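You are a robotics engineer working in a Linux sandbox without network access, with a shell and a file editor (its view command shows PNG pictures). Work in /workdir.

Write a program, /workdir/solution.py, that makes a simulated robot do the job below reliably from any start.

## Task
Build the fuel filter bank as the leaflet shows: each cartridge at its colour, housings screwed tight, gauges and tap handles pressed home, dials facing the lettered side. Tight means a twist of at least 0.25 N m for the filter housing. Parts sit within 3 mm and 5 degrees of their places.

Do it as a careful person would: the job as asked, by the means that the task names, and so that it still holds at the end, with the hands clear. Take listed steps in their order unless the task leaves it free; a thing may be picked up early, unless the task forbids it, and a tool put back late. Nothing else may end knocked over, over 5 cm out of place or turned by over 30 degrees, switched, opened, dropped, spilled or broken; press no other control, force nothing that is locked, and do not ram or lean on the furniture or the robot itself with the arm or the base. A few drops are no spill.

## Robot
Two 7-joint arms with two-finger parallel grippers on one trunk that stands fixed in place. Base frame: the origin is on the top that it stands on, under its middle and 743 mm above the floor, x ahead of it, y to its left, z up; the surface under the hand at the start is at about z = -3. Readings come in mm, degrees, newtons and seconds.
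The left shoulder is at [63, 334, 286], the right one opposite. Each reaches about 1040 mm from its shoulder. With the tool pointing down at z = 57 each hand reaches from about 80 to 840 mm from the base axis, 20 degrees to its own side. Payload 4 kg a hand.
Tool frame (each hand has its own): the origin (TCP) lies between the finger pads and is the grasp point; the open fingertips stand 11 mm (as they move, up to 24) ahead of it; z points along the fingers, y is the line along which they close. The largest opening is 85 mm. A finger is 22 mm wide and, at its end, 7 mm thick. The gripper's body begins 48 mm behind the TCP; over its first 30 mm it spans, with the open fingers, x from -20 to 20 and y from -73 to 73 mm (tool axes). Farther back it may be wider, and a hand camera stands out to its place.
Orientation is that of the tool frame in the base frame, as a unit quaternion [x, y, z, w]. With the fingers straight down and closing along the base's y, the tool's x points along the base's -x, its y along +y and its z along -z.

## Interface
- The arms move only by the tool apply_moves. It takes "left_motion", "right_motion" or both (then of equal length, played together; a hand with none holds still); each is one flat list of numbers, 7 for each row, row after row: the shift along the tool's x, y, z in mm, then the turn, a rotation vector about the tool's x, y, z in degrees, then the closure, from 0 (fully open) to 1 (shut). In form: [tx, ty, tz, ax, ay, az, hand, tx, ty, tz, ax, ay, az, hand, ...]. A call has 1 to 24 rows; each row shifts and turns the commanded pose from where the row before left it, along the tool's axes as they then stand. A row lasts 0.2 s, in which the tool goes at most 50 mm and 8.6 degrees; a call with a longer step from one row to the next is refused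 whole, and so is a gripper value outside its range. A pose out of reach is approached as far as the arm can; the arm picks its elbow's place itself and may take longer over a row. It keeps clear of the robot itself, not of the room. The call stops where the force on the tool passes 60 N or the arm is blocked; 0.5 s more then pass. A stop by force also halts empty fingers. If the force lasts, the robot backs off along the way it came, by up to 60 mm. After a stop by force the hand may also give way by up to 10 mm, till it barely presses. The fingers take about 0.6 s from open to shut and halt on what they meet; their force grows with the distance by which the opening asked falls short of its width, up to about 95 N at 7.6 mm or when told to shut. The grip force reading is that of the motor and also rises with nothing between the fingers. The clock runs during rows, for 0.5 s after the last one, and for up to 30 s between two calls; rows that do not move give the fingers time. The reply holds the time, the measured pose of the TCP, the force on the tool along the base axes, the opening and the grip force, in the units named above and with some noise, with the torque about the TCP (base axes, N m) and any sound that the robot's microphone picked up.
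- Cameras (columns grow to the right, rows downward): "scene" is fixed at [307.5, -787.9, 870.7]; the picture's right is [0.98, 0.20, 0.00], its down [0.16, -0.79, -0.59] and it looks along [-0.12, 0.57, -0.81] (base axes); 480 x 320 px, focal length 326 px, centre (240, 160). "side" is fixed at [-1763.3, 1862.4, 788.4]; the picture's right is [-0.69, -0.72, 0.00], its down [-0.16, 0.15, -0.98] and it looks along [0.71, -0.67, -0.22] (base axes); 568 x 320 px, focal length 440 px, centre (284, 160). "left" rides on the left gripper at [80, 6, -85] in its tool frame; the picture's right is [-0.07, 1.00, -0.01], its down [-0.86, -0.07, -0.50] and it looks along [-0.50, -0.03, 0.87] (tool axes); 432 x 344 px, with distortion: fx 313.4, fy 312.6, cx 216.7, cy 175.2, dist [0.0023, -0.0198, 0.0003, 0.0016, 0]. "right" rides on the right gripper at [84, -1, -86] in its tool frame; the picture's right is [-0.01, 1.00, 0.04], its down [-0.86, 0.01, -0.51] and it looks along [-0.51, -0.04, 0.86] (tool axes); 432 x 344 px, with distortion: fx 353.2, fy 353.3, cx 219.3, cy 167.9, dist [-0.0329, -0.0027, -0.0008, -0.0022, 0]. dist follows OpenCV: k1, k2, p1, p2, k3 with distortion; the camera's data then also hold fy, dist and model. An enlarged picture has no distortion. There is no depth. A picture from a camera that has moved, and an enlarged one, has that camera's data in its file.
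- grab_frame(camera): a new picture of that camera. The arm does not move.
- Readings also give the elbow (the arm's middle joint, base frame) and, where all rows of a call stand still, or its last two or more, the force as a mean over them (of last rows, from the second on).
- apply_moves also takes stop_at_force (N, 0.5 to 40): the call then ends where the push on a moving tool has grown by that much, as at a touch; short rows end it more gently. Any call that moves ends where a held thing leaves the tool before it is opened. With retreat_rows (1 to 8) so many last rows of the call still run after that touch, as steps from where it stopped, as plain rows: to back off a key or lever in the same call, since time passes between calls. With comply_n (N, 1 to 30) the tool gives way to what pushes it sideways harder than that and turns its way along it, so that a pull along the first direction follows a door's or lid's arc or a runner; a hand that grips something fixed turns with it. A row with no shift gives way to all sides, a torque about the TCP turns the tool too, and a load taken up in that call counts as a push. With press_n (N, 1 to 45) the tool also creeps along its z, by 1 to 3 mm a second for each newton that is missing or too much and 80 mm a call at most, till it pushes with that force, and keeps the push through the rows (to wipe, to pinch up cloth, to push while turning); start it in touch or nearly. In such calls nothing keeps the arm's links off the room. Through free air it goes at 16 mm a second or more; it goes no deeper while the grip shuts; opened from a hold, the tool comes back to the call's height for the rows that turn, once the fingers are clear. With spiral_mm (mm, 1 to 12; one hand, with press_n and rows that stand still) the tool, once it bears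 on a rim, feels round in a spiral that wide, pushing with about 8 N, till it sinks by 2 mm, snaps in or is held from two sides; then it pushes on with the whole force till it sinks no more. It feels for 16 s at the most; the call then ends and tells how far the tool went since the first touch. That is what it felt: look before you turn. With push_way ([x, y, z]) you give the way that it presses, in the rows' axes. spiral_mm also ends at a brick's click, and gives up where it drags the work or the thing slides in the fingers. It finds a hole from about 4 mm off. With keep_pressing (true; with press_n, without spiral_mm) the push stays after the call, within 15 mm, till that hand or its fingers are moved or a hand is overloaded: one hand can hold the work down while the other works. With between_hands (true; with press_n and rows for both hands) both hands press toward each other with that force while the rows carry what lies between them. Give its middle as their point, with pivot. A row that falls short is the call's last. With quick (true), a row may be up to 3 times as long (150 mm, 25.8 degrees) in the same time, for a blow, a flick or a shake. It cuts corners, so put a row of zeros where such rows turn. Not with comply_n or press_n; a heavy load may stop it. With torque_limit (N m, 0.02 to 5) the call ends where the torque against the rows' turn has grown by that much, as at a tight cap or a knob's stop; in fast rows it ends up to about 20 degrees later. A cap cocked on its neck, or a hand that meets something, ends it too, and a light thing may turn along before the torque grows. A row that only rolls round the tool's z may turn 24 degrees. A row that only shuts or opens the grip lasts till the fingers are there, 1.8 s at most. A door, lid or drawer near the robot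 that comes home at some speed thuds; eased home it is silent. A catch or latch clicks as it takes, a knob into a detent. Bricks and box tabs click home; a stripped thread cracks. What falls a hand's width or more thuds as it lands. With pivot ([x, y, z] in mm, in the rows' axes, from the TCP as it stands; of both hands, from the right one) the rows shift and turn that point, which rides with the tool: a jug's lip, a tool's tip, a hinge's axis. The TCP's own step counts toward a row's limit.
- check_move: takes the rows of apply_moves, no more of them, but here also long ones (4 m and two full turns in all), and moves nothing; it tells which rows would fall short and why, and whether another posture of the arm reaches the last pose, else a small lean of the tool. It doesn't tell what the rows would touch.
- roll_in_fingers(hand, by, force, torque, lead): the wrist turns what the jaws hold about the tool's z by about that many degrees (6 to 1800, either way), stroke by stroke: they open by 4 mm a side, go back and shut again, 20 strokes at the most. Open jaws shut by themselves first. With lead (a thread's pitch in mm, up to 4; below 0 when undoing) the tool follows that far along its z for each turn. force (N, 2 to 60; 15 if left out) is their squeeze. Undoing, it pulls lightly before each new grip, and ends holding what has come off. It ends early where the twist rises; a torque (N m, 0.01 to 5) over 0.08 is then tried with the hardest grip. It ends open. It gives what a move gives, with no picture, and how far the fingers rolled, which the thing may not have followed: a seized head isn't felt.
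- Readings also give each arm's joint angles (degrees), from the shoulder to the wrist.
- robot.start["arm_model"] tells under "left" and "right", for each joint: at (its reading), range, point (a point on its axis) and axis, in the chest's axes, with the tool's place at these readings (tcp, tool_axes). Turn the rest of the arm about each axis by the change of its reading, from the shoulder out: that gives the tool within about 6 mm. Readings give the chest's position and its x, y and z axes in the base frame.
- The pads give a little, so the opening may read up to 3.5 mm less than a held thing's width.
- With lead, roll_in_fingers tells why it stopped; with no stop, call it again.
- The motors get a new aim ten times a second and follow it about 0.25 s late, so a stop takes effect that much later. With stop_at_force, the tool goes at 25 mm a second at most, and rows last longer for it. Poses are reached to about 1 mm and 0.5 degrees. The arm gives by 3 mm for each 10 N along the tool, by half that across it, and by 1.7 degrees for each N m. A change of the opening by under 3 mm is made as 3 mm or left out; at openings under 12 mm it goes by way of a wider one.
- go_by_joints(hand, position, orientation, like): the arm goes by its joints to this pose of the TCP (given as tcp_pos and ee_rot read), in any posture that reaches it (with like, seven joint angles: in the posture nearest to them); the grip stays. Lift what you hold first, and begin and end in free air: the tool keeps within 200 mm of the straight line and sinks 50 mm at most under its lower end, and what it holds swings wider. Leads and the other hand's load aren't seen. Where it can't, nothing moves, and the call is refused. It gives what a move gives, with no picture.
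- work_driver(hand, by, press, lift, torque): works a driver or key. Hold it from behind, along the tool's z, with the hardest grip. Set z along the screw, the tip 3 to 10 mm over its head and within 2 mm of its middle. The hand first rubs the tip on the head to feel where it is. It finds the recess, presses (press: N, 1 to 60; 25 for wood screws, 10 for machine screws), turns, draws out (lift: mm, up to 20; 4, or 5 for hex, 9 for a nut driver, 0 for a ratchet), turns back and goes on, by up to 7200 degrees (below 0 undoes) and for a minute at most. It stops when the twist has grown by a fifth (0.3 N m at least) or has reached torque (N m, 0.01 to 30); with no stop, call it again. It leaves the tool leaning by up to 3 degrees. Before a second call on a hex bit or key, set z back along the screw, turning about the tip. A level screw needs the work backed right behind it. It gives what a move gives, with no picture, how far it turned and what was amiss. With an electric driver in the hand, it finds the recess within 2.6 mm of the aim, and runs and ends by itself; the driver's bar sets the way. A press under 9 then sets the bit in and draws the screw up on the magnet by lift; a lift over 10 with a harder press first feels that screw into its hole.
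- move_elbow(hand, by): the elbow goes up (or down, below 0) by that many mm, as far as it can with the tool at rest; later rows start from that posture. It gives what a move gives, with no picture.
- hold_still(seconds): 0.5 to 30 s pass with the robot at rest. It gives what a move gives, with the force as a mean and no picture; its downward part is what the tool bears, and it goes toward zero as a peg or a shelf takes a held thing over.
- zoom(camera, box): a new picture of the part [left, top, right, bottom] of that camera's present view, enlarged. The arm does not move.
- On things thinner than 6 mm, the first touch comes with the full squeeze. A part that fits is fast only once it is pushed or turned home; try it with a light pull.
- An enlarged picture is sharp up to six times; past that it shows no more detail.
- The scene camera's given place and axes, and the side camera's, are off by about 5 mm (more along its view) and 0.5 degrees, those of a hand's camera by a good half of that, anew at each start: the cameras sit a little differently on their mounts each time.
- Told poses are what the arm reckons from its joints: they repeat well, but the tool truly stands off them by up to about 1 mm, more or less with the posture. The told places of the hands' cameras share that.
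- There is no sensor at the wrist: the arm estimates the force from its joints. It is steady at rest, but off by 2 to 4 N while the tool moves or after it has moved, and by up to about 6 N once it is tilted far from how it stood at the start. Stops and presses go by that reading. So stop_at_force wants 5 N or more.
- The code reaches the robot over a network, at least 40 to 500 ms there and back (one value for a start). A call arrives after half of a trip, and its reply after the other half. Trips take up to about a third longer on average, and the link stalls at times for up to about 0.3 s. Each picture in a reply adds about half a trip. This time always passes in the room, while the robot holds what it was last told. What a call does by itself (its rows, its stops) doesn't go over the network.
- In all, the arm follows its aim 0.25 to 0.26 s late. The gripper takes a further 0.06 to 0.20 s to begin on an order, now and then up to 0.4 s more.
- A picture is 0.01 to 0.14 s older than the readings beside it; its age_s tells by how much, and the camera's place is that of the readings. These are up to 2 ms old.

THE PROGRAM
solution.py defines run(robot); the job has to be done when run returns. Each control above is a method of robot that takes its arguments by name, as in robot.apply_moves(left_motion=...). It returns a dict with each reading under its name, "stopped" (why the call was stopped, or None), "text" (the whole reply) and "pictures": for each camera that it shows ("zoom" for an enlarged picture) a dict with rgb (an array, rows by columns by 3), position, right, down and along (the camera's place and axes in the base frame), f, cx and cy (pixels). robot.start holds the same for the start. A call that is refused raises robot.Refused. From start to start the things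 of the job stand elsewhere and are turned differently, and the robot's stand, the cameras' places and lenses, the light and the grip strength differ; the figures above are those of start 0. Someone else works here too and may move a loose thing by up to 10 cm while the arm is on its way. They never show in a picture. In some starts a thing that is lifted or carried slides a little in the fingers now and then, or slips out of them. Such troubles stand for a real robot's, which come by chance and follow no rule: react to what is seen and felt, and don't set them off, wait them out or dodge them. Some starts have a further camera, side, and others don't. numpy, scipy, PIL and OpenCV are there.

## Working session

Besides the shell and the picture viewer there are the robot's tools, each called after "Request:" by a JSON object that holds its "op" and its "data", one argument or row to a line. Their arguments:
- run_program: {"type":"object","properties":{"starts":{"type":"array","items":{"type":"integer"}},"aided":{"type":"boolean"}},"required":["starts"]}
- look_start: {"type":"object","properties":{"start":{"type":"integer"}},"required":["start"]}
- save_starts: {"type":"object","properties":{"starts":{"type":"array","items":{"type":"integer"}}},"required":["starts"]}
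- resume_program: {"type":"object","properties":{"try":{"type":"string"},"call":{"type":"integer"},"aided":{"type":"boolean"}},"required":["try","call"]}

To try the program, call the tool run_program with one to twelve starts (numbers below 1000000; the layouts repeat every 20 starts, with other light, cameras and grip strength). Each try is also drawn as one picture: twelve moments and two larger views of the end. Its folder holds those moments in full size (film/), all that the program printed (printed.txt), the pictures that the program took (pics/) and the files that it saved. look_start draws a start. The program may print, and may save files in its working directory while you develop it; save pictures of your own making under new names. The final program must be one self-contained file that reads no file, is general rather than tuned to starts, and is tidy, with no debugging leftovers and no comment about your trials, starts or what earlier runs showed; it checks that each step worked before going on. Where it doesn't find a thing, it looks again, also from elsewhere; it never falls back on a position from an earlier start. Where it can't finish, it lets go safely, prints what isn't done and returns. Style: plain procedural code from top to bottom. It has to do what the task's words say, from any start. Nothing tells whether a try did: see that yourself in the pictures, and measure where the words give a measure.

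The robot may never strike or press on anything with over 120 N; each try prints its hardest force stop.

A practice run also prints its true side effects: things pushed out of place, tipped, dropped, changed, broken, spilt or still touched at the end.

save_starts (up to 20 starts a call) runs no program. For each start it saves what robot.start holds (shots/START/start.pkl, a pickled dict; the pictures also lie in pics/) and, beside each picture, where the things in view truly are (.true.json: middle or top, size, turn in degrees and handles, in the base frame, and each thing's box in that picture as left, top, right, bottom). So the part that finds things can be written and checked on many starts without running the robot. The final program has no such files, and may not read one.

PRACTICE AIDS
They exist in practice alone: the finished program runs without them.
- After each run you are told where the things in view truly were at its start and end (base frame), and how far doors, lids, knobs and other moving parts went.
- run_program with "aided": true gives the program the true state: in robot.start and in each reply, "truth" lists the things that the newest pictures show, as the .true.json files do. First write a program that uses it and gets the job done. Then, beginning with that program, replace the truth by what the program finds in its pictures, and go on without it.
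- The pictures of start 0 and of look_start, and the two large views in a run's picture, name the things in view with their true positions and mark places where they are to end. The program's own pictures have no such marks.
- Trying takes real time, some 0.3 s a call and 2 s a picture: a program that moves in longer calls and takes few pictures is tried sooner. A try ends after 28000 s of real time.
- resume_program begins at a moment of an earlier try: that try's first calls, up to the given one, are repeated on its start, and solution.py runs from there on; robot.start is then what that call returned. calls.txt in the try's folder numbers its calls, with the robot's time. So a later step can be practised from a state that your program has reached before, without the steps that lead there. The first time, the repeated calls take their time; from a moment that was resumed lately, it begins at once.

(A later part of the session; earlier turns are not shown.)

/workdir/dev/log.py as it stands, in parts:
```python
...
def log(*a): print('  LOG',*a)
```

Request:
{"op": "run_program", "data": {
  "starts": [21,23,25,26,27,29,30]
}}

```text
start 21: the program ran to its end; ended at 2567 s after 1117 calls; force stops 0; side effects: none; picture: runs/023_start21/film.png
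truly, at the start (base frame, mm): seal ring middle [242.0, -398.0, 13.0], turned 76.0 degrees; core tube middle [443.0, -434.0, 37.0], turned 154.0 degrees; coarse cartridge middle [329.0, 93.0, 28.0], turned 85.0 degrees; end plug middle [334.0, -298.0, 7.0], turned 51.0 degrees; seal ring middle [230.0, -468.0, 13.0], turned 68.0 degrees; core tube middle [414.0, -506.0, 37.0], turned -110.0 degrees; medium cartridge middle [441.0, 55.0, 28.0], turned -146.0 degrees; end plug middle [429.0, -295.0, 7.0], turned 63.0 degrees; seal ring middle [221.0, -542.0, 13.0], turned 91.0 degrees; core tube middle [378.0, -584.0, 37.0], turned -15.0 degrees; fine cartridge middle [304.0, 251.0, 28.0], turned 145.0 degrees; end plug middle [160.0, -310.0, 7.0], turned -164.0 degrees; filter housing middle [433.0, 386.0, 18.0], turned 169.0 degrees; filter housing middle [513.0, 198.0, 18.0], turned -37.0 degrees; filter housing middle [440.0, -44.0, 18.0], turned 85.0 degrees; pressure gauge middle [458.0, -479.0, 9.0], turned -16.0 degrees
truly, at the end (base frame, mm): seal ring middle [288.0, -116.0, 31.0], turned 47.0 degrees; core tube middle [297.0, -37.0, 78.0], turned -158.0 degrees; coarse cartridge middle [297.0, -37.0, 78.0], turned 105.0 degrees; end plug middle [297.0, -36.0, 114.0], turned 115.0 degrees; seal ring middle [281.0, -196.0, 31.0], turned -142.0 degrees; core tube middle [289.0, -116.0, 78.0], turned -45.0 degrees; medium cartridge middle [289.0, -117.0, 78.0], turned -113.0 degrees; end plug middle [289.0, -116.0, 114.0], turned 160.0 degrees; seal ring middle [297.0, -38.0, 31.0], turned -47.0 degrees; core tube middle [280.0, -196.0, 78.0], turned 64.0 degrees; fine cartridge middle [281.0, -196.0, 78.0], turned 57.0 degrees; end plug middle [281.0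, -197.0, 114.0], turned 130.0 degrees; filter housing middle [280.0, -196.0, 84.0], turned -90.0 degrees; filter housing middle [297.0, -37.0, 84.0], turned -91.0 degrees; filter housing middle [288.0, -117.0, 84.0], turned 87.0 degrees; pressure gauge middle [299.0, -258.0, 64.0], turned -96.0 degrees
Setback with a housing: a part is no longer where it was.
The filter bank is built.
 wall 3014 MB 364

start 23: the program ran to its end; ended at 2249 s after 968 calls; force stops 0; side effects: none; picture: runs/023_start23/film.png
truly, at the start (base frame, mm): seal ring middle [236.0, -324.0, 11.0], turned -81.0 degrees; core tube middle [399.0, -303.0, 34.0], turned 139.0 degrees; coarse cartridge middle [390.0, 392.0, 25.0], turned 29.0 degrees; end plug middle [132.0, -145.0, 5.0], turned 83.0 degrees; seal ring middle [252.0, -391.0, 11.0], turned -57.0 degrees; core tube middle [407.0, -348.0, 34.0], turned -94.0 degrees; medium cartridge middle [173.0, 311.0, 25.0], turned -95.0 degrees; end plug middle [398.0, -76.0, 5.0], turned 147.0 degrees; seal ring middle [256.0, -458.0, 11.0], turned 115.0 degrees; core tube middle [428.0, -450.0, 34.0], turned -172.0 degrees; fine cartridge middle [208.0, 201.0, 25.0], turned -21.0 degrees; end plug middle [225.0, -241.0, 5.0], turned -130.0 degrees; filter housing middle [276.0, 453.0, 16.0], turned -6.0 degrees; filter housing middle [406.0, 310.0, 16.0], turned -25.0 degrees; filter housing middle [474.0, 167.0, 16.0], turned 101.0 degrees; pressure gauge middle [337.0, -394.0, 11.0], turned 176.0 degrees
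truly, at the end (base frame, mm): seal ring middle [285.0, 27.0, 28.0], turned -83.0 degrees; core tube middle [286.0, 26.0, 73.0], turned 165.0 degrees; coarse cartridge middle [287.0, 25.0, 73.0], turned -87.0 degrees; end plug middle [276.0, -126.0, 107.0], turned 138.0 degrees; seal ring middle [275.0, -125.0, 28.0], turned -74.0 degrees; core tube middle [280.0, -50.0, 73.0], turned -3.0 degrees; medium cartridge middle [279.0, -50.0, 73.0], turned -70.0 degrees; end plug middle [286.0, 26.0, 107.0], turned 138.0 degrees; seal ring middle [280.0, -50.0, 28.0], turned -161.0 degrees; core tube middle [275.0, -126.0, 73.0], turned -50.0 degrees; fine cartridge middle [275.0, -126.0, 73.0], turned 2.0 degrees; end plug middle [280.0, -50.0, 107.0], turned -75.0 degrees; filter housing middle [275.0, -126.0, 79.0], turned -162.0 degrees; filter housing middle [280.0, -50.0, 79.0], turned 6.0 degrees; filter housing middle [286.0, 26.0, 79.0], turned 0.0 degrees; pressure gauge middle [337.0, -394.0, 11.0], turned 176.0 degrees
Setback with a handle: a part lies otherwise than it seemed.
Setback with a handle: the right arm has no clear way.
Setback with a handle: the right arm has no clear way.
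Setback with a handle: the right hand did not get there.
Setback with a handle: the right arm has no clear way.
Setback with a handle: the right arm has no clear way.
Setback with a handle: the right arm has no clear way.
Setback with a handle: the right arm has no clear way.
Setback with a handle: the right arm has no clear way.
Setback with a handle: the right arm has no clear way.
Not done: red handle, green handle, gauge, gauge.
 wall 2551 MB 360

start 25: the program ran to its end; ended at 2170 s after 983 calls; force stops 0; side effects: none; picture: runs/023_start25/film.png
truly, at the start (base frame, mm): seal ring middle [189.0, -248.0, 16.0], turned -73.0 degrees; core tube middle [376.0, -263.0, 39.0], turned 127.0 degrees; coarse cartridge middle [194.0, 248.0, 30.0], turned -150.0 degrees; end plug middle [329.0, -199.0, 10.0], turned 122.0 degrees; seal ring middle [187.0, -315.0, 16.0], turned -92.0 degrees; core tube middle [349.0, -342.0, 39.0], turned 175.0 degrees; medium cartridge middle [296.0, 202.0, 30.0], turned 41.0 degrees; end plug middle [125.0, -268.0, 10.0], turned -26.0 degrees; seal ring middle [194.0, -386.0, 16.0], turned 100.0 degrees; core tube middle [357.0, -374.0, 39.0], turned -78.0 degrees; fine cartridge middle [189.0, 503.0, 30.0], turned 170.0 degrees; end plug middle [296.0, -393.0, 19.0], turned 21.0 degrees; filter housing middle [333.0, 398.0, 21.0], turned -100.0 degrees; filter housing middle [455.0, 324.0, 21.0], turned 110.0 degrees; filter housing middle [417.0, 133.0, 21.0], turned -116.0 degrees; pressure gauge middle [270.0, -281.0, 16.0], turned -49.0 degrees
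truly, at the end (base frame, mm): seal ring middle [267.0, 70.0, 33.0], turned 9.0 degrees; core tube middle [267.0, 70.0, 79.0], turned 71.0 degrees; coarse cartridge middle [267.0, 71.0, 79.0], turned -141.0 degrees; end plug middle [267.0, 69.0, 113.0], turned -154.0 degrees; seal ring middle [259.0, -6.0, 33.0], turned -51.0 degrees; core tube middle [259.0, -6.0, 79.0], turned -144.0 degrees; medium cartridge middle [258.0, -7.0, 79.0], turned 70.0 degrees; end plug middle [250.0, -83.0, 113.0], turned -51.0 degrees; seal ring middle [249.0, -82.0, 33.0], turned 96.0 degrees; core tube middle [250.0, -83.0, 79.0], turned -52.0 degrees; fine cartridge middle [249.0, -83.0, 79.0], turned -49.0 degrees; end plug middle [259.0, -6.0, 113.0], turned 85.0 degrees; filter housing middle [249.0, -83.0, 84.0], turned 122.0 degrees; filter housing middle [267.0, 70.0, 84.0], turned 124.0 degrees; filter housing middle [258.0, -7.0, 84.0], turned 104.0 degrees; pressure gauge middle [267.0, -142.0, 65.0], turned -97.0 degrees
Setback with a plug: a part lies otherwise than it seemed.
The filter bank is built.
 wall 2664 MB 331

start 26: the program ran to its end; ended at 2465 s after 1236 calls; force stops 0; side effects: none; picture: runs/023_start26/film.png
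truly, at the start (base frame, mm): seal ring middle [108.0, -58.0, 15.0], turned -49.0 degrees; core tube middle [273.0, 59.0, 39.0], turned -115.0 degrees; coarse cartridge middle [288.0, 812.0, 29.0], turned -143.0 degrees; end plug middle [521.0, 21.0, 8.0], turned -64.0 degrees; seal ring middle [145.0, -114.0, 15.0], turned -73.0 degrees; core tube middle [283.0, -18.0, 39.0], turned -109.0 degrees; medium cartridge middle [360.0, 671.0, 29.0], turned -12.0 degrees; end plug middle [471.0, 146.0, 8.0], turned 103.0 degrees; seal ring middle [185.0, -182.0, 15.0], turned -68.0 degrees; core tube middle [330.0, -75.0, 39.0], turned -146.0 degrees; fine cartridge middle [405.0, 575.0, 29.0], turned 65.0 degrees; end plug middle [439.0, -191.0, 8.0], turned -123.0 degrees; filter housing middle [525.0, 752.0, 20.0], turned -136.0 degrees; filter housing middle [504.0, 623.0, 20.0], turned -164.0 degrees; filter housing middle [494.0, 521.0, 20.0], turned -7.0 degrees; pressure gauge middle [207.0, -3.0, 15.0], turned -55.0 degrees
truly, at the end (base frame, mm): seal ring middle [285.0, 225.0, 32.0], turned -28.0 degrees; core tube middle [294.0, 386.0, 80.0], turned -26.0 degrees; coarse cartridge middle [294.0, 385.0, 80.0], turned 121.0 degrees; end plug middle [285.0, 225.0, 116.0], turned 34.0 degrees; seal ring middle [289.0, 305.0, 32.0], turned -58.0 degrees; core tube middle [284.0, 225.0, 80.0], turned -34.0 degrees; medium cartridge middle [289.0, 306.0, 80.0], turned -117.0 degrees; end plug middle [295.0, 385.0, 116.0], turned -146.0 degrees; seal ring middle [293.0, 385.0, 32.0], turned 21.0 degrees; core tube middle [289.0, 306.0, 80.0], turned -54.0 degrees; fine cartridge middle [284.0, 226.0, 80.0], turned -41.0 degrees; end plug middle [289.0,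 306.0, 116.0], turned -4.0 degrees; filter housing middle [284.0, 225.0, 86.0], turned 92.0 degrees; filter housing middle [294.0, 386.0, 86.0], turned -179.0 degrees; filter housing middle [289.0, 306.0, 86.0], turned -80.0 degrees; pressure gauge middle [306.0, 164.0, 66.0], turned -92.0 degrees
Setback with a ring: the ring is not on its seat.
Setback with a ring: the left arm has no clear way.
Setback with a housing: a part is no longer where it was.
The filter bank is built.
 wall 3060 MB 378

start 27: the program ran to its end; ended at 1001 s after 573 calls; force stops 0; side effects: none; picture: runs/023_start27/film.png
truly, at the start (base frame, mm): seal ring middle [191.0, -311.0, 21.0], turned -77.0 degrees; core tube middle [386.0, -273.0, 47.0], turned -178.0 degrees; coarse cartridge middle [235.0, 350.0, 36.0], turned -157.0 degrees; end plug middle [158.0, -254.0, 14.0], turned 69.0 degrees; seal ring middle [219.0, -382.0, 21.0], turned -67.0 degrees; core tube middle [421.0, -327.0, 47.0], turned -35.0 degrees; medium cartridge middle [340.0, 239.0, 36.0], turned -108.0 degrees; end plug middle [209.0, -106.0, 14.0], turned -133.0 degrees; seal ring middle [244.0, -465.0, 21.0], turned -52.0 degrees; core tube middle [410.0, -404.0, 47.0], turned 23.0 degrees; fine cartridge middle [329.0, 319.0, 36.0], turned -46.0 degrees; end plug middle [410.0, -165.0, 14.0], turned 152.0 degrees; filter housing middle [225.0, 483.0, 26.0], turned -82.0 degrees; filter housing middle [447.0, 436.0, 26.0], turned -146.0 degrees; filter housing middle [418.0, 129.0, 26.0], turned 44.0 degrees; pressure gauge middle [560.0, -278.0, 10.0], turned 137.0 degrees
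truly, at the end (base frame, mm): seal ring middle [283.0, 89.0, 39.0], turned -83.0 degrees; core tube middle [283.0, 89.0, 90.0], turned -87.0 degrees; coarse cartridge middle [235.0, 350.0, 36.0], turned -157.0 degrees; end plug middle [158.0, -254.0, 14.0], turned 69.0 degrees; seal ring middle [299.0, -80.0, 39.0], turned -65.0 degrees; core tube middle [421.0, -327.0, 47.0], turned -35.0 degrees; medium cartridge middle [340.0, 239.0, 36.0], turned -108.0 degrees; end plug middle [209.0, -106.0, 14.0], turned -133.0 degrees; seal ring middle [291.0, 5.0, 39.0], turned 70.0 degrees; core tube middle [410.0, -404.0, 47.0], turned 23.0 degrees; fine cartridge middle [329.0, 319.0, 36.0], turned -46.0 degrees; end plug middle [410.0, -165.0, 14.0], turned 152.0 degrees; filter housing middle [225.0, 483.0, 26.0], turned -82.0 degrees; filter housing middle [447.0, 436.0, 26.0], turned -146.0 degrees; filter housing middle [418.0, 129.0, 26.0], turned 44.0 degrees; pressure gauge middle [560.0, -278.0, 10.0], turned 137.0 degrees
Setback with a ring: there is no way to the seat.
Setback with a ring: there is no way to the seat.
Setback with a ring: the right hand missed the ring.
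Setback with a ring: the right hand missed the ring.
Setback with a tube: the tube is not home.
Setback with a tube: the tube is not home.
Setback with a tube: the tube is not home.
Setback with a tube: the tube is not home.
Setback with a tube: the tube is not home.
Setback with a tube: the tube is not home.
Setback with a tube: the tube is not home.
Setback with a tube: the tube is not home.
Setback with a tube: the tube is not home.
Setback with a tube: the tube is not home.
Not done: tube, tube, tube, yellow cartridge, red cartridge, blue cartridge, plug, plug, plug, housing, housing, housing, red handle, green handle, gauge, gauge.
 wall 1328 MB 342

start 29: the program ran to its end; ended at 1808 s after 872 calls; force stops 0; side effects: none; picture: runs/023_start29/film.png
truly, at the start (base frame, mm): seal ring middle [251.0, -248.0, 11.0], turned 82.0 degrees; core tube middle [407.0, -296.0, 34.0], turned 134.0 degrees; coarse cartridge middle [238.0, 532.0, 25.0], turned 3.0 degrees; end plug middle [124.0, -139.0, 5.0], turned 158.0 degrees; seal ring middle [234.0, -314.0, 11.0], turned -96.0 degrees; core tube middle [405.0, -371.0, 34.0], turned 21.0 degrees; medium cartridge middle [315.0, 244.0, 25.0], turned -162.0 degrees; end plug middle [185.0, -129.0, 5.0], turned 148.0 degrees; seal ring middle [213.0, -381.0, 11.0], turned -95.0 degrees; core tube middle [360.0, -411.0, 34.0], turned -137.0 degrees; fine cartridge middle [178.0, 242.0, 25.0], turned -11.0 degrees; end plug middle [327.0, -185.0, 5.0], turned -61.0 degrees; filter housing middle [361.0, 402.0, 16.0], turned 88.0 degrees; filter housing middle [467.0, 301.0, 16.0], turned 9.0 degrees; filter housing middle [416.0, 233.0, 42.0], turned -98.0 degrees; pressure gauge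 middle [408.0, -210.0, 2.0], turned -128.0 degrees
truly, at the end (base frame, mm): seal ring middle [264.0, 90.0, 28.0], turned 128.0 degrees; core tube middle [265.0, 91.0, 73.0], turned 179.0 degrees; coarse cartridge middle [265.0, 91.0, 73.0], turned -98.0 degrees; end plug middle [254.0, -61.0, 107.0], turned -137.0 degrees; seal ring middle [259.0, 15.0, 28.0], turned -115.0 degrees; core tube middle [259.0, 15.0, 73.0], turned 85.0 degrees; medium cartridge middle [259.0, 16.0, 73.0], turned -168.0 degrees; end plug middle [266.0, 91.0, 107.0], turned 146.0 degrees; seal ring middle [255.0, -60.0, 28.0], turned -110.0 degrees; core tube middle [254.0, -60.0, 73.0], turned -75.0 degrees; fine cartridge middle [254.0, -60.0, 73.0], turned 5.0 degrees; end plug middle [259.0, 16.0, 107.0], turned -11.0 degrees; filter housing middle [259.0, 16.0, 78.0], turned -174.0 degrees; filter housing middle [254.0, -60.0, 78.0], turned -174.0 degrees; filter housing middle [265.0, 91.0, 78.0], turned 102.0 degrees; pressure gauge middle [408.0, -210.0, 2.0], turned -128.0 degrees
Setback with a handle: the right hand did not get there.
Setback with a handle: the right hand did not get there.
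Setback with a handle: the right hand did not get there.
Setback with a handle: the right hand did not get there.
Setback with a handle: the right hand did not get there.
Setback with a handle: the right arm was stopped (stopped in row 1 (right hand): the arm was blocked (hand on something outside); the commanded pose is now the measured one).
Setback with a handle: the right arm was stopped (stopped in row 1 (right hand): the arm was blocked (hand on something outside); the commanded pose is now the measured one).
Setback with a handle: the right arm was stopped (stopped in row 1 (right hand): the arm was blocked (hand on something outside); the commanded pose is now the measured one).
Setback with a handle: the right arm was stopped (stopped in row 1 (right hand): the arm was blocked (hand on something outside); the commanded pose is now the measured one).
Setback with a handle: the right arm was stopped (stopped in row 1 (right hand): the arm was blocked (hand on something outside); the commanded pose is now the measured one).
Not done: red handle, green handle, gauge, gauge.
 wall 2071 MB 329

start 30: the program ran to its end; ended at 2505 s after 1128 calls; force stops 0; side effects: none; picture: runs/023_start30/film.png
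truly, at the start (base frame, mm): seal ring middle [192.0, -142.0, 19.0], turned 109.0 degrees; core tube middle [366.0, -134.0, 44.0], turned 87.0 degrees; coarse cartridge middle [219.0, 487.0, 34.0], turned 16.0 degrees; end plug middle [355.0, -265.0, 23.0], turned 139.0 degrees; seal ring middle [207.0, -210.0, 19.0], turned -77.0 degrees; core tube middle [371.0, -200.0, 44.0], turned 161.0 degrees; medium cartridge middle [359.0, 333.0, 34.0], turned -3.0 degrees; end plug middle [400.0, 129.0, 13.0], turned -72.0 degrees; seal ring middle [215.0, -290.0, 19.0], turned 83.0 degrees; core tube middle [394.0, -288.0, 44.0], turned 47.0 degrees; fine cartridge middle [356.0, 465.0, 34.0], turned -59.0 degrees; end plug middle [428.0, -7.0, 13.0], turned 18.0 degrees; filter housing middle [348.0, 560.0, 25.0], turned 51.0 degrees; filter housing middle [486.0, 469.0, 25.0], turned -30.0 degrees; filter housing middle [396.0, 216.0, 25.0], turned 48.0 degrees; pressure gauge middle [424.0, -163.0, 16.0], turned 85.0 degrees
truly, at the end (base frame, mm): seal ring middle [249.0, 236.0, 37.0], turned 156.0 degrees; core tube middle [249.0, 235.0, 86.0], turned 177.0 degrees; coarse cartridge middle [248.0, 235.0, 86.0], turned 20.0 degrees; end plug middle [261.0, 74.0, 122.0], turned 169.0 degrees; seal ring middle [256.0, 154.0, 37.0], turned -11.0 degrees; core tube middle [255.0, 154.0, 86.0], turned 165.0 degrees; medium cartridge middle [255.0, 154.0, 86.0], turned -90.0 degrees; end plug middle [249.0, 235.0, 122.0], turned -38.0 degrees; seal ring middle [261.0, 72.0, 37.0], turned 72.0 degrees; core tube middle [261.0, 73.0, 86.0], turned 62.0 degrees; fine cartridge middle [261.0, 73.0, 86.0], turned 149.0 degrees; end plug middle [255.0, 154.0, 122.0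], turned 60.0 degrees; filter housing middle [255.0, 154.0, 92.0], turned -98.0 degrees; filter housing middle [261.0, 73.0, 92.0], turned 17.0 degrees; filter housing middle [249.0, 235.0, 92.0], turned 6.0 degrees; pressure gauge middle [270.0, 297.0, 71.0], turned -85.0 degrees
Setback with a ring: the ring is not home.
Setback with a housing: the left arm was stopped (stopped (left hand): the held thing left the tool; the commanded pose is now the measured one).
Setback with a handle: a part is no longer where it was.
The filter bank is built.
 wall 2971 MB 363
```

```bash
cd /workdir; sort -n /tmp/mem.txt | tail -1; cat > dev/full.sh <<'EOF'
#!/bin/bash
# full.sh run from to : log between two regexes, with moves
sed -n "/$2/,/$3/p" /workdir/runs/$1/log.txt | grep -v "LOG still\| hold_ " | sed -e 's/STOP stopped in row \([0-9]*\).*force on the tool changed.*/STOPF \1/' -e 's/ M\[[^]]*\]//; s/np.float64//g; s/array//g; s/  */ /g; s/ t[0-9.]* / /; s/; the commanded.*//; s/{.stop_at_force.: 8}/feel/; s/, .push_way[^]]*\]//; s/,//g' | cut -c1-${4:-200}
EOF
bash dev/full.sh 023_start29 "SEAT 15" "blocked" 260
```

```text
2451
SEAT 15 ('handle' 'red') wall 1958
CHECKPOINT 15 call 766
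 LOG PLAN ('handle' 'red') right 57 [ 779. -434. 5.] {'width': (14.9) 'open': (30.9) 'tilt': -12 'spin': 0 'top': 1}
 #767 go_by r p[173.9 -170.5 400.5] F[0.7 0.1 0.0] w0.0 g60.9 
 #768 go_by r p[495.2 -150.2 362.4] F[-2.7 -2.2 0.8] w0.0 g60.3 
 #769 go_by r p[745.0 -443.7 174.0] F[-0.1 -2.1 1.2] w0.0 g60.6 
 #770 go_by r p[763.0 -449.6 90.2] F[-5.6 -12.6 7.2] w0.0 g60.4 
 #771 apply r p[762.8 -449.4 90.1] F[-1.0 -0.5 0.3] w30.8 g0.0 
 LOG confirm handle [ 779. -434. 5.] [0.61 0.6 0.44 0.49 0.49 0.49 0.38] [-0.2 -1.3 -0. ] [ 0. 0. -3.]
 #775 apply r feel p[763.7 -450.0 89.8] F[-0.8 -2.7 0.5] w30.8 g0.0 STOPF 2
 #776 apply r p[762.2 -449.4 89.2] F[-2.2 -12.6 3.8] w30.8 g0.1 
 #777 apply r p[763.1 -449.8 88.9] F[-4.6 -24.2 7.0] w30.8 g0.1 
 #778 apply r p[762.3 -449.5 89.1] F[-8.1 -34.9 10.3] w30.8 g0.0 
Setback with a handle: the right hand did not get there.
 LOG PLAN ('handle' 'red') right 72 [ 779. -435. 5.] {'width': (14.9) 'open': (30.9) 'tilt': -12 'spin': 0 'top': 1}
 #779 apply r p[762.5 -449.6 89.0] F[-7.4 -35.1 10.9] w22.7 g0.3 
 #780 go_by r p[762.1 -447.1 88.3] F[-4.9 -10.7 4.6] w22.7 g0.1 
 #781 apply r p[761.9 -447.5 88.3] F[-1.1 -1.7 1.0] w30.8 g0.0 
 LOG confirm handle [ 779. -435. 5.] [0.59 0.58 0.46 0.42 0.46 0.47 0.43] [-0.1 2. -0. ] [ 0. 0. -2.]
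 #785 apply r feel p[762.5 -449.4 87.5] F[-0.7 -0.8 0.1] w30.8 g0.0 STOPF 2
 #786 apply r p[761.9 -448.7 87.1] F[-1.6 -10.5 1.6] w30.8 g0.1 
 #787 apply r p[762.2 -447.8 86.8] F[-4.9 -22.0 3.2] w30.8 g0.0 
 #788 apply r p[761.9 -448.5 87.2] F[-7.1 -29.3 4.1] w30.8 g0.1 
Setback with a handle: the right hand did not get there.
 LOG PLAN ('handle' 'red') right 87 [ 779. -433. 5.] {'width': (14.9) 'open': (30.9) 'tilt': -12 'spin': 0 'top': 1}
 #789 apply r p[762.0 -448.3 87.1] F[-8.6 -29.8 5.2] w22.7 g0.1 
 #790 go_by r p[761.4 -445.8 86.7] F[-4.6 -10.2 2.9] w22.7 g0.0 
 #791 apply r p[761.5 -446.4 86.8] F[-0.9 -0.5 0.1] w30.8 g0.0 
 LOG confirm handle [ 779. -433. 5.] [0.42 0.52 0.41 0.28 0.41 0.3 0.41] [-0. 1.8 0. ] [ 0. 0. -2.]
 #795 apply r feel p[761.8 -448.3 86.5] F[-1.2 -1.9 1.5] w30.8 g0.2 STOPF 2
 #796 apply r p[761.7 -447.4 86.7] F[-0.5 -12.2 1.2] w30.8 g0.1 
 #797 apply r p[761.4 -446.9 86.7] F[-4.8 -22.5 2.9] w30.8 g0.0 
 #798 apply r p[761.9 -447.0 86.5] F[-5.0 -32.3 2.3] w30.8 g0.1 
Setback with a handle: the right hand did not get there.
 LOG PLAN ('handle' 'red') right 102 [ 779. -431. 5.] {'width': (14.9) 'open': (30.9) 'tilt': -12 'spin': 0 'top': 1}
 #799 apply r p[762.0 -446.3 86.3] F[-5.7 -32.8 2.3] w22.7 g0.1 
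 #800 go_by r p[761.5 -444.9 86.4] F[-5.1 -10.3 1.8] w22.7 g0.1 
 #801 apply r p[761.3 -445.2 86.4] F[-1.5 -0.9 -0.8] w30.8 g0.1 
 LOG confirm handle [ 779. -431. 5.] [0.51 0.5 0.44 0.33 0.39 0.34 0.4] [-0.3 1.4 -0. ] [ 0. 0. -1.]
 #805 apply r feel p[762.2 -446.7 86.0] F[-1.1 -1.2 0.1] w30.8 g0.1 STOPF 2
 #806 apply r p[760.7 -445.7 86.1] F[-1.9 -13.8 -0.5] w30.8 g0.0 
 #807 apply r p[761.7 -445.3 85.8] F[-2.8 -23.7 -0.7] w30.8 g0.1 
 #808 apply r p[761.3 -445.2 85.9] F[-5.9 -32.5 -0.2] w30.8 g0.1 
Setback with a handle: the right hand did not get there.
 LOG PLAN ('handle' 'red') right 118 [ 778. -430. 5.] {'width': (14.9) 'open': (30.9) 'tilt': -12 'spin': 0 'top': 1}
 #809 apply r p[761.5 -444.9 85.8] F[-5.0 -34.3 -0.3] w22.7 g0.3 
 #810 go_by r p[760.8 -443.4 85.8] F[-2.8 -11.7 1.4] w22.7 g0.0 
 #811 apply r p[761.0 -443.7 85.9] F[0.1 -1.8 0.6] w30.8 g0.1 
 LOG confirm handle [ 778. -430. 5.] [0.51 0.52 0.35 0.24 0.38 0.23 0.39] [0.1 1.1 0. ] [ 0. 0. -1.]
 #815 apply r feel p[761.6 -444.8 85.0] F[-1.1 -1.9 -0.2] w30.8 g0.1 STOPF 2
 #816 apply r p[761.1 -444.7 85.4] F[-0.1 -14.0 -1.8] w30.8 g0.0 
 #817 apply r p[760.9 -443.9 85.1] F[-2.2 -22.8 -0.6] w30.8 g0.0 
 #818 apply r p[761.3 -443.8 84.9] F[-1.4 -34.5 -1.6] w30.8 g0.1 
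Setback with a handle: the right hand did not get there.
 LOG PLAN ('handle' 'red') right 133 [ 779. -429. 5.] {'width': (14.9) 'open': (30.9) 'tilt': -12 'spin': 0 'top': 1}
 #819 apply r p[761.4 -443.4 84.9] F[-2.5 -34.2 -1.6] w22.7 g0.0 
 #820 go_by r p[760.9 -442.2 84.8] F[-0.4 -12.5 -0.7] w22.7 g0.1 
 #821 apply r p[760.7 -442.5 84.8] F[-0.6 -1.0 0.8] w30.8 g0.1 
 LOG confirm handle [ 779. -429. 5.] [0.5 0.5 0.41 0.28 0.38 0.28 0.39] [0.4 1.1 0. ] [ 0. 0. -1.]
 #825 apply r feel p[761.4 -444.3 84.3] F[-1.0 -1.6 0.6] w30.8 g0.0 STOPF 2
 #826 apply r p[760.0 -444.0 84.1] F[-0.8 -13.8 -0.9] w30.8 g0.1 
 #827 apply r p[760.3 -442.6 83.9] F[-3.2 -24.6 -3.1] w30.8 g0.0 
 #828 apply r p[760.6 -442.3 83.7] F[-1.9 -2.8 -0.7] w30.8 g0.1 STOP stopped in row 1 (right hand): the arm was blocked (hand on something outside)
```

```bash
cd /workdir; bash dev/full.sh 023_start23 "SEAT 15" "Not done" 300 | head -60
```

```text
SEAT 15 ('handle' 'red') wall 2285
CHECKPOINT 15 call 805
 #806 go_by l p[156.8 451.4 206.1] F[1.8 2.3 0.8] w58.8 g0.0 
 #807 apply l p[156.8 451.4 206.2] F[1.8 2.2 0.8] w85.0 g0.1 
 LOG confirm handle [172. 393. 1.] [0.98] [ 0.2 0.9 -0.5] [-0. -0. 1.]
 #810 go_by l p[262.9 569.9 386.0] F[1.1 1.5 -1.7] w85.0 g0.1 
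 #811 go_by r p[176.3 369.5 76.7] F[-0.6 1.4 -1.9] w0.0 g75.6 
 #812 apply r p[177.3 369.2 76.3] F[1.5 1.8 -2.9] w58.8 g0.0 
 LOG confirm handle [173. 394. 0.] [0.98] [-1.5 -1.1 0.8] [ 0. 0. -0.]
Setback with a handle: a part lies otherwise than it seemed.
 #816 go_by r p[533.1 -192.1 322.5] F[-0.8 1.6 -0.9] w58.8 g0.1 
 #817 go_by r p[186.8 -479.7 400.5] F[-2.0 1.2 -0.9] w58.8 g0.1 
 #818 go_by l p[155.6 451.4 206.5] F[1.5 2.7 0.3] w85.0 g0.0 
 LOG confirm handle [171. 393. 1.] [0.98] [ 1.3 1. -0.6] [-0. -0. 0.]
 #821 apply r p[187.2 -479.7 400.5] F[-2.0 1.3 -0.9] w41.6 g0.1 
 #822 go_by l p[263.0 569.9 386.6] F[-0.1 0.0 0.4] w84.7 g0.0 
 #823 go_by r p[533.9 -192.0 322.2] F[-1.0 1.6 1.8] w41.6 g0.0 
 REFUSED go_by_joints it found no way there; nothing moved [ 78. 57. -0. 59. -7. 50. -154.] [177. 369. 77.]
 #824 go_by r p[469.9 133.2 216.8] F[0.8 1.6 -1.3] w41.6 g0.0 
 REFUSED go_by_joints it found no way there; nothing moved [ 78. 57. -0. 59. -7. 50. -154.] [177. 369. 77.]
 #825 go_by r p[348.1 274.1 150.8] F[0.4 2.2 -0.5] w41.6 g0.0 
 REFUSED go_by_joints it found no way there; nothing moved [ 78. 57. -0. 59. -7. 50. -154.] [177. 369. 77.]
 #826 go_by r p[267.1 328.8 114.7] F[0.2 1.7 -2.4] w41.6 g0.1 
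 REFUSED go_by_joints it found no way there; nothing moved [ 78. 57. -0. 59. -7. 50. -154.] [177. 369. 77.]
 #827 apply r p[181.4 367.5 78.9] F[-1.0 2.2 -0.2] w41.6 g0.0 right hand out of reach approached as far as the arm can: row 4 (row 4: the arm would meet the robot's body; short by 6.0 mm and 0.0 degrees)
Setback with a handle: the right arm has no clear way.
 #828 go_by r p[532.6 -194.5 323.1] F[-0.9 2.3 -0.5] w41.6 g0.0 
 #829 go_by r p[187.0 -479.3 400.2] F[0.0 1.5 -1.2] w41.6 g0.1 
 #830 go_by l p[156.6 451.8 205.6] F[1.2 2.0 -0.9] w85.0 g0.1 
 LOG confirm handle [172. 394. 1.] [0.99] [ 0.3 -0.1 -0.4] [-0. -0. -0.]
 #833 go_by l p[263.3 570.0 386.3] F[0.6 0.5 -1.7] w85.0 g0.0 
 #834 go_by r p[533.8 -193.0 321.5] F[-0.6 1.4 -0.4] w41.6 g0.0 
 REFUSED go_by_joints it found no way there; nothing moved [ 78. 57. -0. 59. -7. 50. -154.] [177. 370. 77.]
 #835 go_by r p[471.1 132.3 216.2] F[-0.8 1.6 -2.0] w41.6 g0.1 
 REFUSED go_by_joints it found no way there; nothing moved [ 78. 57. -0. 59. -7. 50. -154.] [177. 370. 77.]
 #836 go_by r p[348.7 273.2 150.3] F[1.1 1.6 -2.0] w41.6 g0.0 
 REFUSED go_by_joints it found no way there; nothing moved [ 78. 57. -0. 59. -7. 50. -154.] [177. 370. 77.]
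 #837 go_by r p[267.2 327.9 113.6] F[0.4 0.4 -0.9] w41.6 g0.1 
 REFUSED go_by_joints it found no way there; nothing moved [ 78. 57. -0. 59. -7. 50. -154.] [177. 370. 77.]
 #838 apply r p[181.5 367.3 78.4] F[-0.4 1.0 -0.6] w41.6 g0.1 right hand out of reach approached as far as the arm can: row 4 (row 4: the arm would meet the robot's body; short by 4.0 mm and 0.0 degrees)
Setback with a handle: the right arm has no clear way.
 #839 go_by r p[533.0 -193.9 323.0] F[-1.0 1.6 -0.7] w41.6 g0.0 
 #840 go_by r p[186.8 -479.1 400.1] F[-0.1 2.7 -1.0] w41.6 g0.1 
 #841 go_by l p[157.3 451.9 205.0] F[1.7 3.4 0.3] w85.0 g0.1 
 LOG confirm handle [173. 394. 0.] [0.99] [-0.2 -0. -0.3] [-0. -0. 0.]
 #844 go_by l p[263.1 569.9 386.5] F[0.1 0.9 -1.6] w85.0 g0.1 
 #845 go_by r p[533.8 -193.8 323.0] F[-0.4 1.5 -1.7] w41.6 g0.1 
 REFUSED go_by_joints it found no way there; nothing moved [ 78. 57. -0. 59. -7. 51. -155.] [177. 370. 77.]
 #846 go_by r p[471.3 132.4 217.8] F[-1.6 2.1 -1.4] w41.6 g0.1 
 REFUSED go_by_joints it found no way there; nothing moved [ 78. 57. -0. 59. -7. 51. -155.] [177. 370. 77.]
 #847 go_by r p[348.2 274.1 150.9] F[0.2 0.6 -2.5] w41.6 g0.2 
 REFUSED go_by_joints it found no way there; nothing moved [ 78. 57. -0. 59. -7. 51. -155.] [177. 370. 77.]
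 #848 go_by r p[267.9 327.9 114.4] F[-0.1 1.8 -0.6] w41.6 g0.0 
 REFUSED go_by_joints it found no way there; nothing moved [ 78. 57. -0. 59. -7. 51. -155.] [177. 370. 77.]
 #849 apply r p[180.0 367.9 78.4] F[0.0 0.7 -0.6] w41.6 g0.0 right hand out of reach approached as far as the arm can: row 4 (row 4: the arm would meet the robot's body; short by 4.0 mm and 0.0 degrees)
 #850 apply r p[180.1 367.8 78.2] F[0.0 0.8 -0.6] w49.7 g0.1 
 LOG confirm handle [173. 394. -0.] [0.75 0.74 0.74 0.81 0.81 0.82 0.82 0.82] [-1.3 -0.9 1.6] [ 1. 0. -0.]
 #854 apply r feel p[180.1 367.7 77.1] F[0.1 1.0 -0.4] w49.7 g0.1 right hand out of reach approached as far as the arm can: row 1 (row 1: the arm would meet the robot's body; short by 4.0 mm and 0.0 degrees)
 #855 apply r feel p[178.7 375.4 47.9] F[-0.4 1.9 -1.6] w49.7 g0.1 
 #856 apply r p[178.7 375.5 48.2] F[-0.4 1.8 -1.5] w49.7 g0.0 
```

View /workdir/runs/023_start29/film.png

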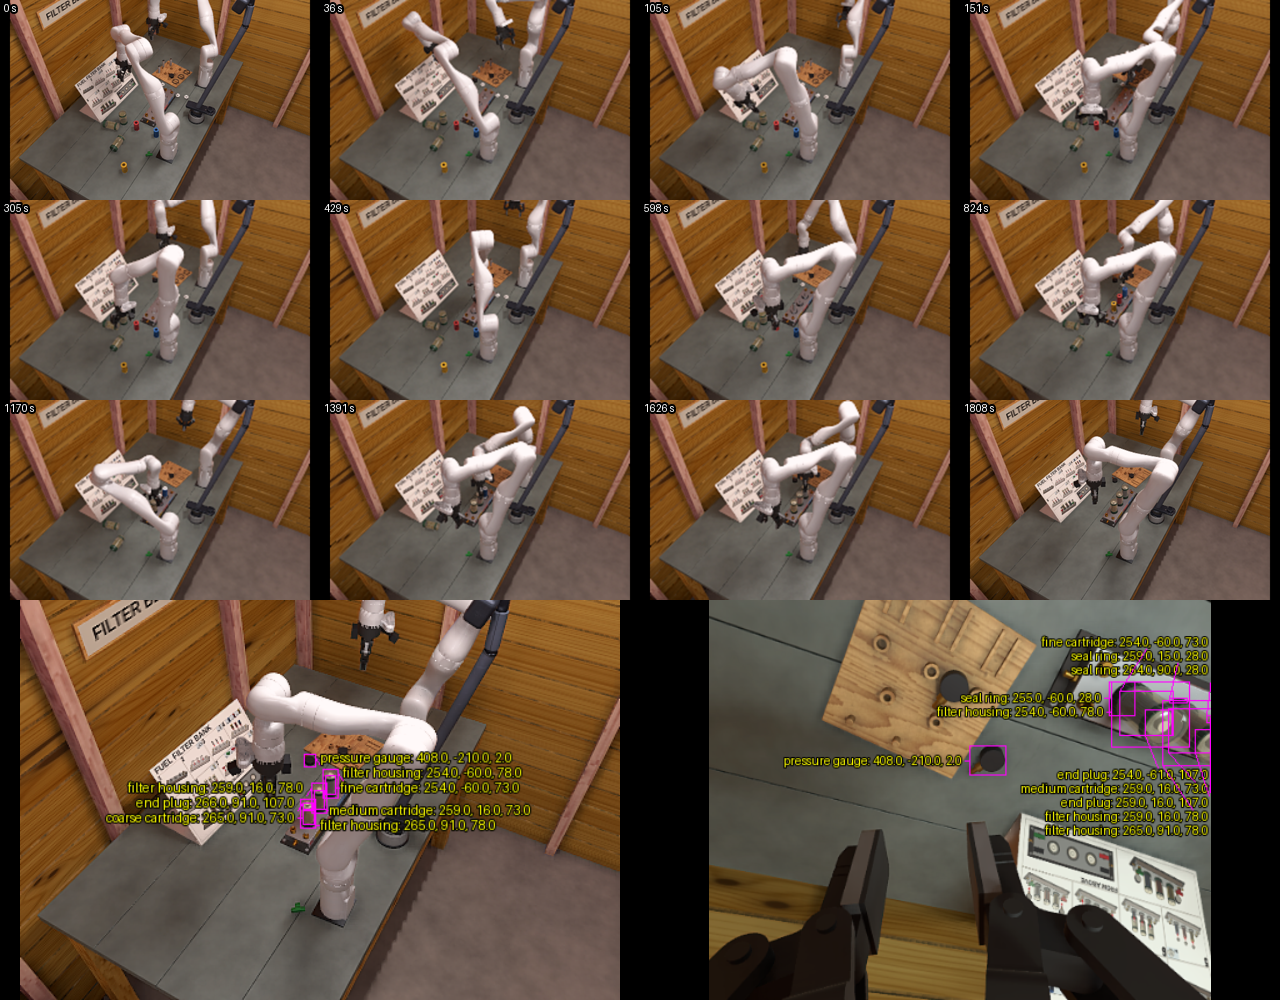

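```bash
cd /workdir; ls runs/023_start29/film; bash dev/full.sh 023_start27 "SEAT 0" "tube is not home" 220 | grep -v "^ #[0-9]* \(go_by\|apply\) . p.* $" | head -90
```

```text
00_0s.png
01_36s.png
02_105s.png
03_151s.png
04_305s.png
05_429s.png
06_598s.png
07_824s.png
08_1170s.png
09_1391s.png
10_1626s.png
11_1808s.png
SEAT 0 ('ring' None) wall 583
CHECKPOINT 0 call 96
 LOG PLAN ('ring' None) left 20 [ 191. -311. 21.] {'width': (7.8) 'open': (13.8) 'tilt': 0 'spin': 180 'top': 1}
 LOG confirm ring [ 191. -311. 21.] [0.97] [ 0.6 -0.4 -0.7] [ 0. -0. 0.]
 #104 apply l feel p[187.2 -289.0 74.1] F[0.5 -0.1 1.8] w13.1 g0.1 
 #105 apply l feel p[186.9 -289.0 43.2] F[1.7 0.9 -0.4] w13.1 g0.1 
 #110 apply l feel p[187.9 -288.7 42.6] F[0.3 0.3 4.0] w13.1 g0.1 
 LOG ring depth [ 0.5 -0. -1. ]
 FIT in hand [ 0.1 0.15 0.09 -0.49 0.16 -0.03 0. 0. 0. ] [0.98]
 FIT in hand [ 0. 0.02 0.08 -0.14 -0.06 0. 0. 0. 0. ] [0.99]
 FIT seat [-0.13 0.29 -0.1 ] [0.86]
 #119 apply l feel p[281.6 112.6 101.7] F[0.4 0.3 2.0] w7.6 g9.4 
 #126 apply l feel p[282.2 112.0 93.6] F[0.9 -0.7 1.7] w7.6 g9.0 
 LOG lowered ring [ 0.1 -0.2 31.6]
 LOG on seat ring [-0. 0.5 0.1] [-1.4 1. -0.1] 0.87
SEAT 1 ('ring' None) wall 652
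CHECKPOINT 1 call 131
 LOG PLAN ('ring' None) right 23 [ 244. -465. 21.] {'width': (7.8) 'open': (13.8) 'tilt': 0 'spin': 45 'top': 1}
 LOG confirm ring [ 244. -465. 21.] [0.84] [-1.4 1. 2.3] [0. 0. 0.]
 #138 apply r feel p[266.1 -468.5 76.7] F[-1.3 1.7 0.0] w14.1 g0.1 
 #139 apply r feel p[265.5 -468.3 46.9] F[-0.4 1.4 -1.4] w14.1 g0.0 
 #142 apply r feel p[265.7 -468.4 43.0] F[-0.5 1.2 -1.4] w14.1 g0.0 
 LOG ring depth [ 0.8 -0.4 -4. ]
 FIT in hand [-0.4 -0.17 -2. -0.78 0.46 0.08 0. 0. 0. ] [0.99]
Setback with a ring: there is no way to the seat.
 #152 apply r feel p[465.5 -11.6 24.2] F[-0.8 0.7 0.5] w7.6 g9.4 STOPF 13
 LOG PLAN ('ring' None) right 17 [449. 5. 7.] {'width': (7.8) 'open': (13.8) 'tilt': 0 'spin': 0 'top': 1}
 LOG confirm ring [449. 5. 7.] [0.94] [ 1.1 -0.5 0.2] [ 0. -0. -0.]
 #161 apply r feel p[450.7 27.7 59.5] F[-1.6 0.8 -0.1] w14.1 g0.0 
 #162 apply r feel p[450.8 27.6 30.3] F[-0.8 1.4 -0.1] w14.1 g0.1 
 #165 apply r feel p[450.7 27.6 26.3] F[-0.4 1.9 -0.6] w14.1 g0.1 
 LOG ring depth [-0.4 -0.2 -5. ]
 FIT in hand [-0.33 0.18 -0.27 0.16 0.35 0.04 0. 0. 0. ] [0.99]
Setback with a ring: there is no way to the seat.
 #173 apply r feel p[450.4 -19.4 25.1] F[-1.4 1.7 0.7] w7.6 g10.0 STOPF 13
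 LOG PLAN ('ring' None) right 19 [450. 4. 7.] {'width': (7.8) 'open': (13.8) 'tilt': 0 'spin': 15 'top': 1}
 LOG confirm ring [450. 4. 7.] [0.99] [ 0.8 -0.6 -0.1] [-0. -0. -0.]
 #182 apply r feel p[471.1 15.9 59.5] F[-1.3 1.6 0.3] w14.4 g0.1 
 #183 apply r feel p[471.2 15.9 29.9] F[-1.6 1.4 -0.1] w14.4 g0.0 
 #186 apply r feel p[471.3 15.7 26.4] F[-0.8 2.0 -0.6] w14.4 g0.1 
 LOG ring depth [ 0.2 -0.2 -3.9]
Setback with a ring: the right hand missed the ring.
 LOG PLAN ('ring' None) right 17 [451. 4. 7.] {'width': (7.8) 'open': (13.8) 'tilt': 0 'spin': 0 'top': 1}
 LOG confirm ring [451. 4. 7.] [0.95] [ 1.5 -0.7 0.1] [-0. -0. -0.]
 #197 apply r feel p[456.5 26.5 60.2] F[0.0 1.3 0.2] w14.1 g0.1 
 #198 apply r feel p[457.1 25.8 29.8] F[-0.1 1.1 1.9] w14.1 g0.0 
 #201 apply r feel p[456.8 25.5 26.7] F[0.0 2.5 2.2] w14.1 g0.1 
 LOG ring depth [ 0.1 -0.4 -5. ]
Setback with a ring: the right hand missed the ring.
 LOG PLAN ('ring' None) left 18 [453. 3. 7.] {'width': (7.8) 'open': (13.8) 'tilt': 0 'spin': 0 'top': 1}
 LOG confirm ring [453. 3. 7.] [1.0] [ 0.8 1.5 -3.8] [ 0. -0. -0.]
 #215 apply l feel p[439.8 23.1 56.4] F[-0.2 1.6 1.3] w14.1 g0.0 
 #216 apply l feel p[439.7 23.6 25.8] F[0.3 0.7 1.4] w14.1 g0.2 
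 #219 apply l feel p[439.8 23.6 24.3] F[-0.8 -0.7 4.4] w14.4 g0.1 
 LOG ring depth [-0.1 0.1 -2.3]
 FIT in hand [-0.13 0.19 1.14 0.19 0.15 0.03 0. 0. 0. ] [0.97]
 FIT in hand [-0.16 0.09 0.27 -0.11 -0.34 0.01 0. 0. 0. ] [0.97]
 FIT seat [-0.06 -0.1 -0.08] [0.88]
 #228 apply l feel p[289.7 27.7 101.7] F[0.4 -1.4 1.8] w7.6 g8.6 
 #231 apply l feel p[289.7 27.3 93.5] F[-0.5 -1.2 0.5] w7.6 g8.5 
 LOG lowered ring [-0.1 -0.5 31.4]
 LOG on seat ring [0.1 0.4 0.2] [ 2.8 0.4 -0. ] 0.87
SEAT 2 ('ring' None) wall 819
CHECKPOINT 2 call 236
 LOG PLAN ('ring' None) left 22 [ 218. -382. 21.] {'width': (7.8) 'open': (13.8) 'tilt': 0 'spin': 135 'top': 1}
 LOG confirm ring [ 218. -382. 21.] [0.98] [ 1.4 0.5 -0.8] [ 0. -0. 0.]
 #244 apply l feel p[217.7 -358.8 73.5] F[-0.3 -0.1 2.5] w14.1 g0.1 
 #245 apply l feel p[217.6 -359.0 43.3] F[-0.4 0.3 0.9] w14.1 g0.1 
 #248 apply l feel p[217.6 -359.2 42.5] F[0.2 0.7 4.1] w14.1 g0.1 
 LOG ring depth [ 0.2 -0.4 -1.2]
 FIT in hand [-0.05 -0.18 0.57 -1.87 0.68 -0. 0. 0. 0. ] [0.96]
 FIT in hand [-0.05 0.03 0.16 -0.25 -0.13 0.01 0. 0. 0. ] [0.97]
 FIT seat [-0.11 0.08 -0.22] [0.86]
 #257 apply l feel p[297.8 -58.2 102.0] F[-0.7 0.3 0.7] w7.6 g10.9 
 #262 apply l feel p[297.9 -57.5 93.7] F[0.6 -0.1 2.3] w7.6 g11.0 
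 LOG lowered ring [-0.1 0.2 31.5]
 LOG on seat ring [ 0.6 -0.5 -0.3] [0.6 0.3 0.1] 0.86
SEAT 3 ('tube' None) wall 873
CHECKPOINT 3 call 267
 LOG PLAN ('tube' None) right 10 [ 387. -273. 47.] {'width': (18.9) 'open': (34.9) 'tilt': 0 'spin': 45 'top': 1}
 LOG confirm tube [ 387. -273. 47.] [0.75 0.63 0.59 0.61 0.59] [-1.5 1.8 0.8] [-0. -0. -0.]
 #274 apply r feel p[385.4 -272.0 114.1] F[-1.1 1.1 0.5] w34.8 g0.0 
 #275 apply r feel p[385.7 -272.1 83.0] F[-2.2 2.2 0.4] w34.8 g0.0 
 FIT in hand [ 0.32 -0.15 -3.73 -0.3 -1.98 0.02 0. 0. 0. ] [0.89]
 FIT in hand [ 1.58 -0.08 -4.24 -0.57 0.47 0.01 0.26 -0.2 0. ] [0.93 0.73]
 FIT in hand [-0.02 0.05 -0.01 0.01 -0.09 0.01 0. 0. 0. ] [0.92]
 FIT seat [-0.94 -0.82 0.3 ] [0.62]
 #297 apply r feel p[282.1 88.3 146.9] F[-1.4 1.8 -0.8] w18.8 g19.5 
 #304 apply r feel p[281.7 87.5 138.1] F[-0.9 3.5 -1.3] w18.8 g19.2 
 #305 apply r feel p[282.1 88.1 127.5] F[-1.7 2.6 0.7] w18.8 g19.5 STOPF 6
```

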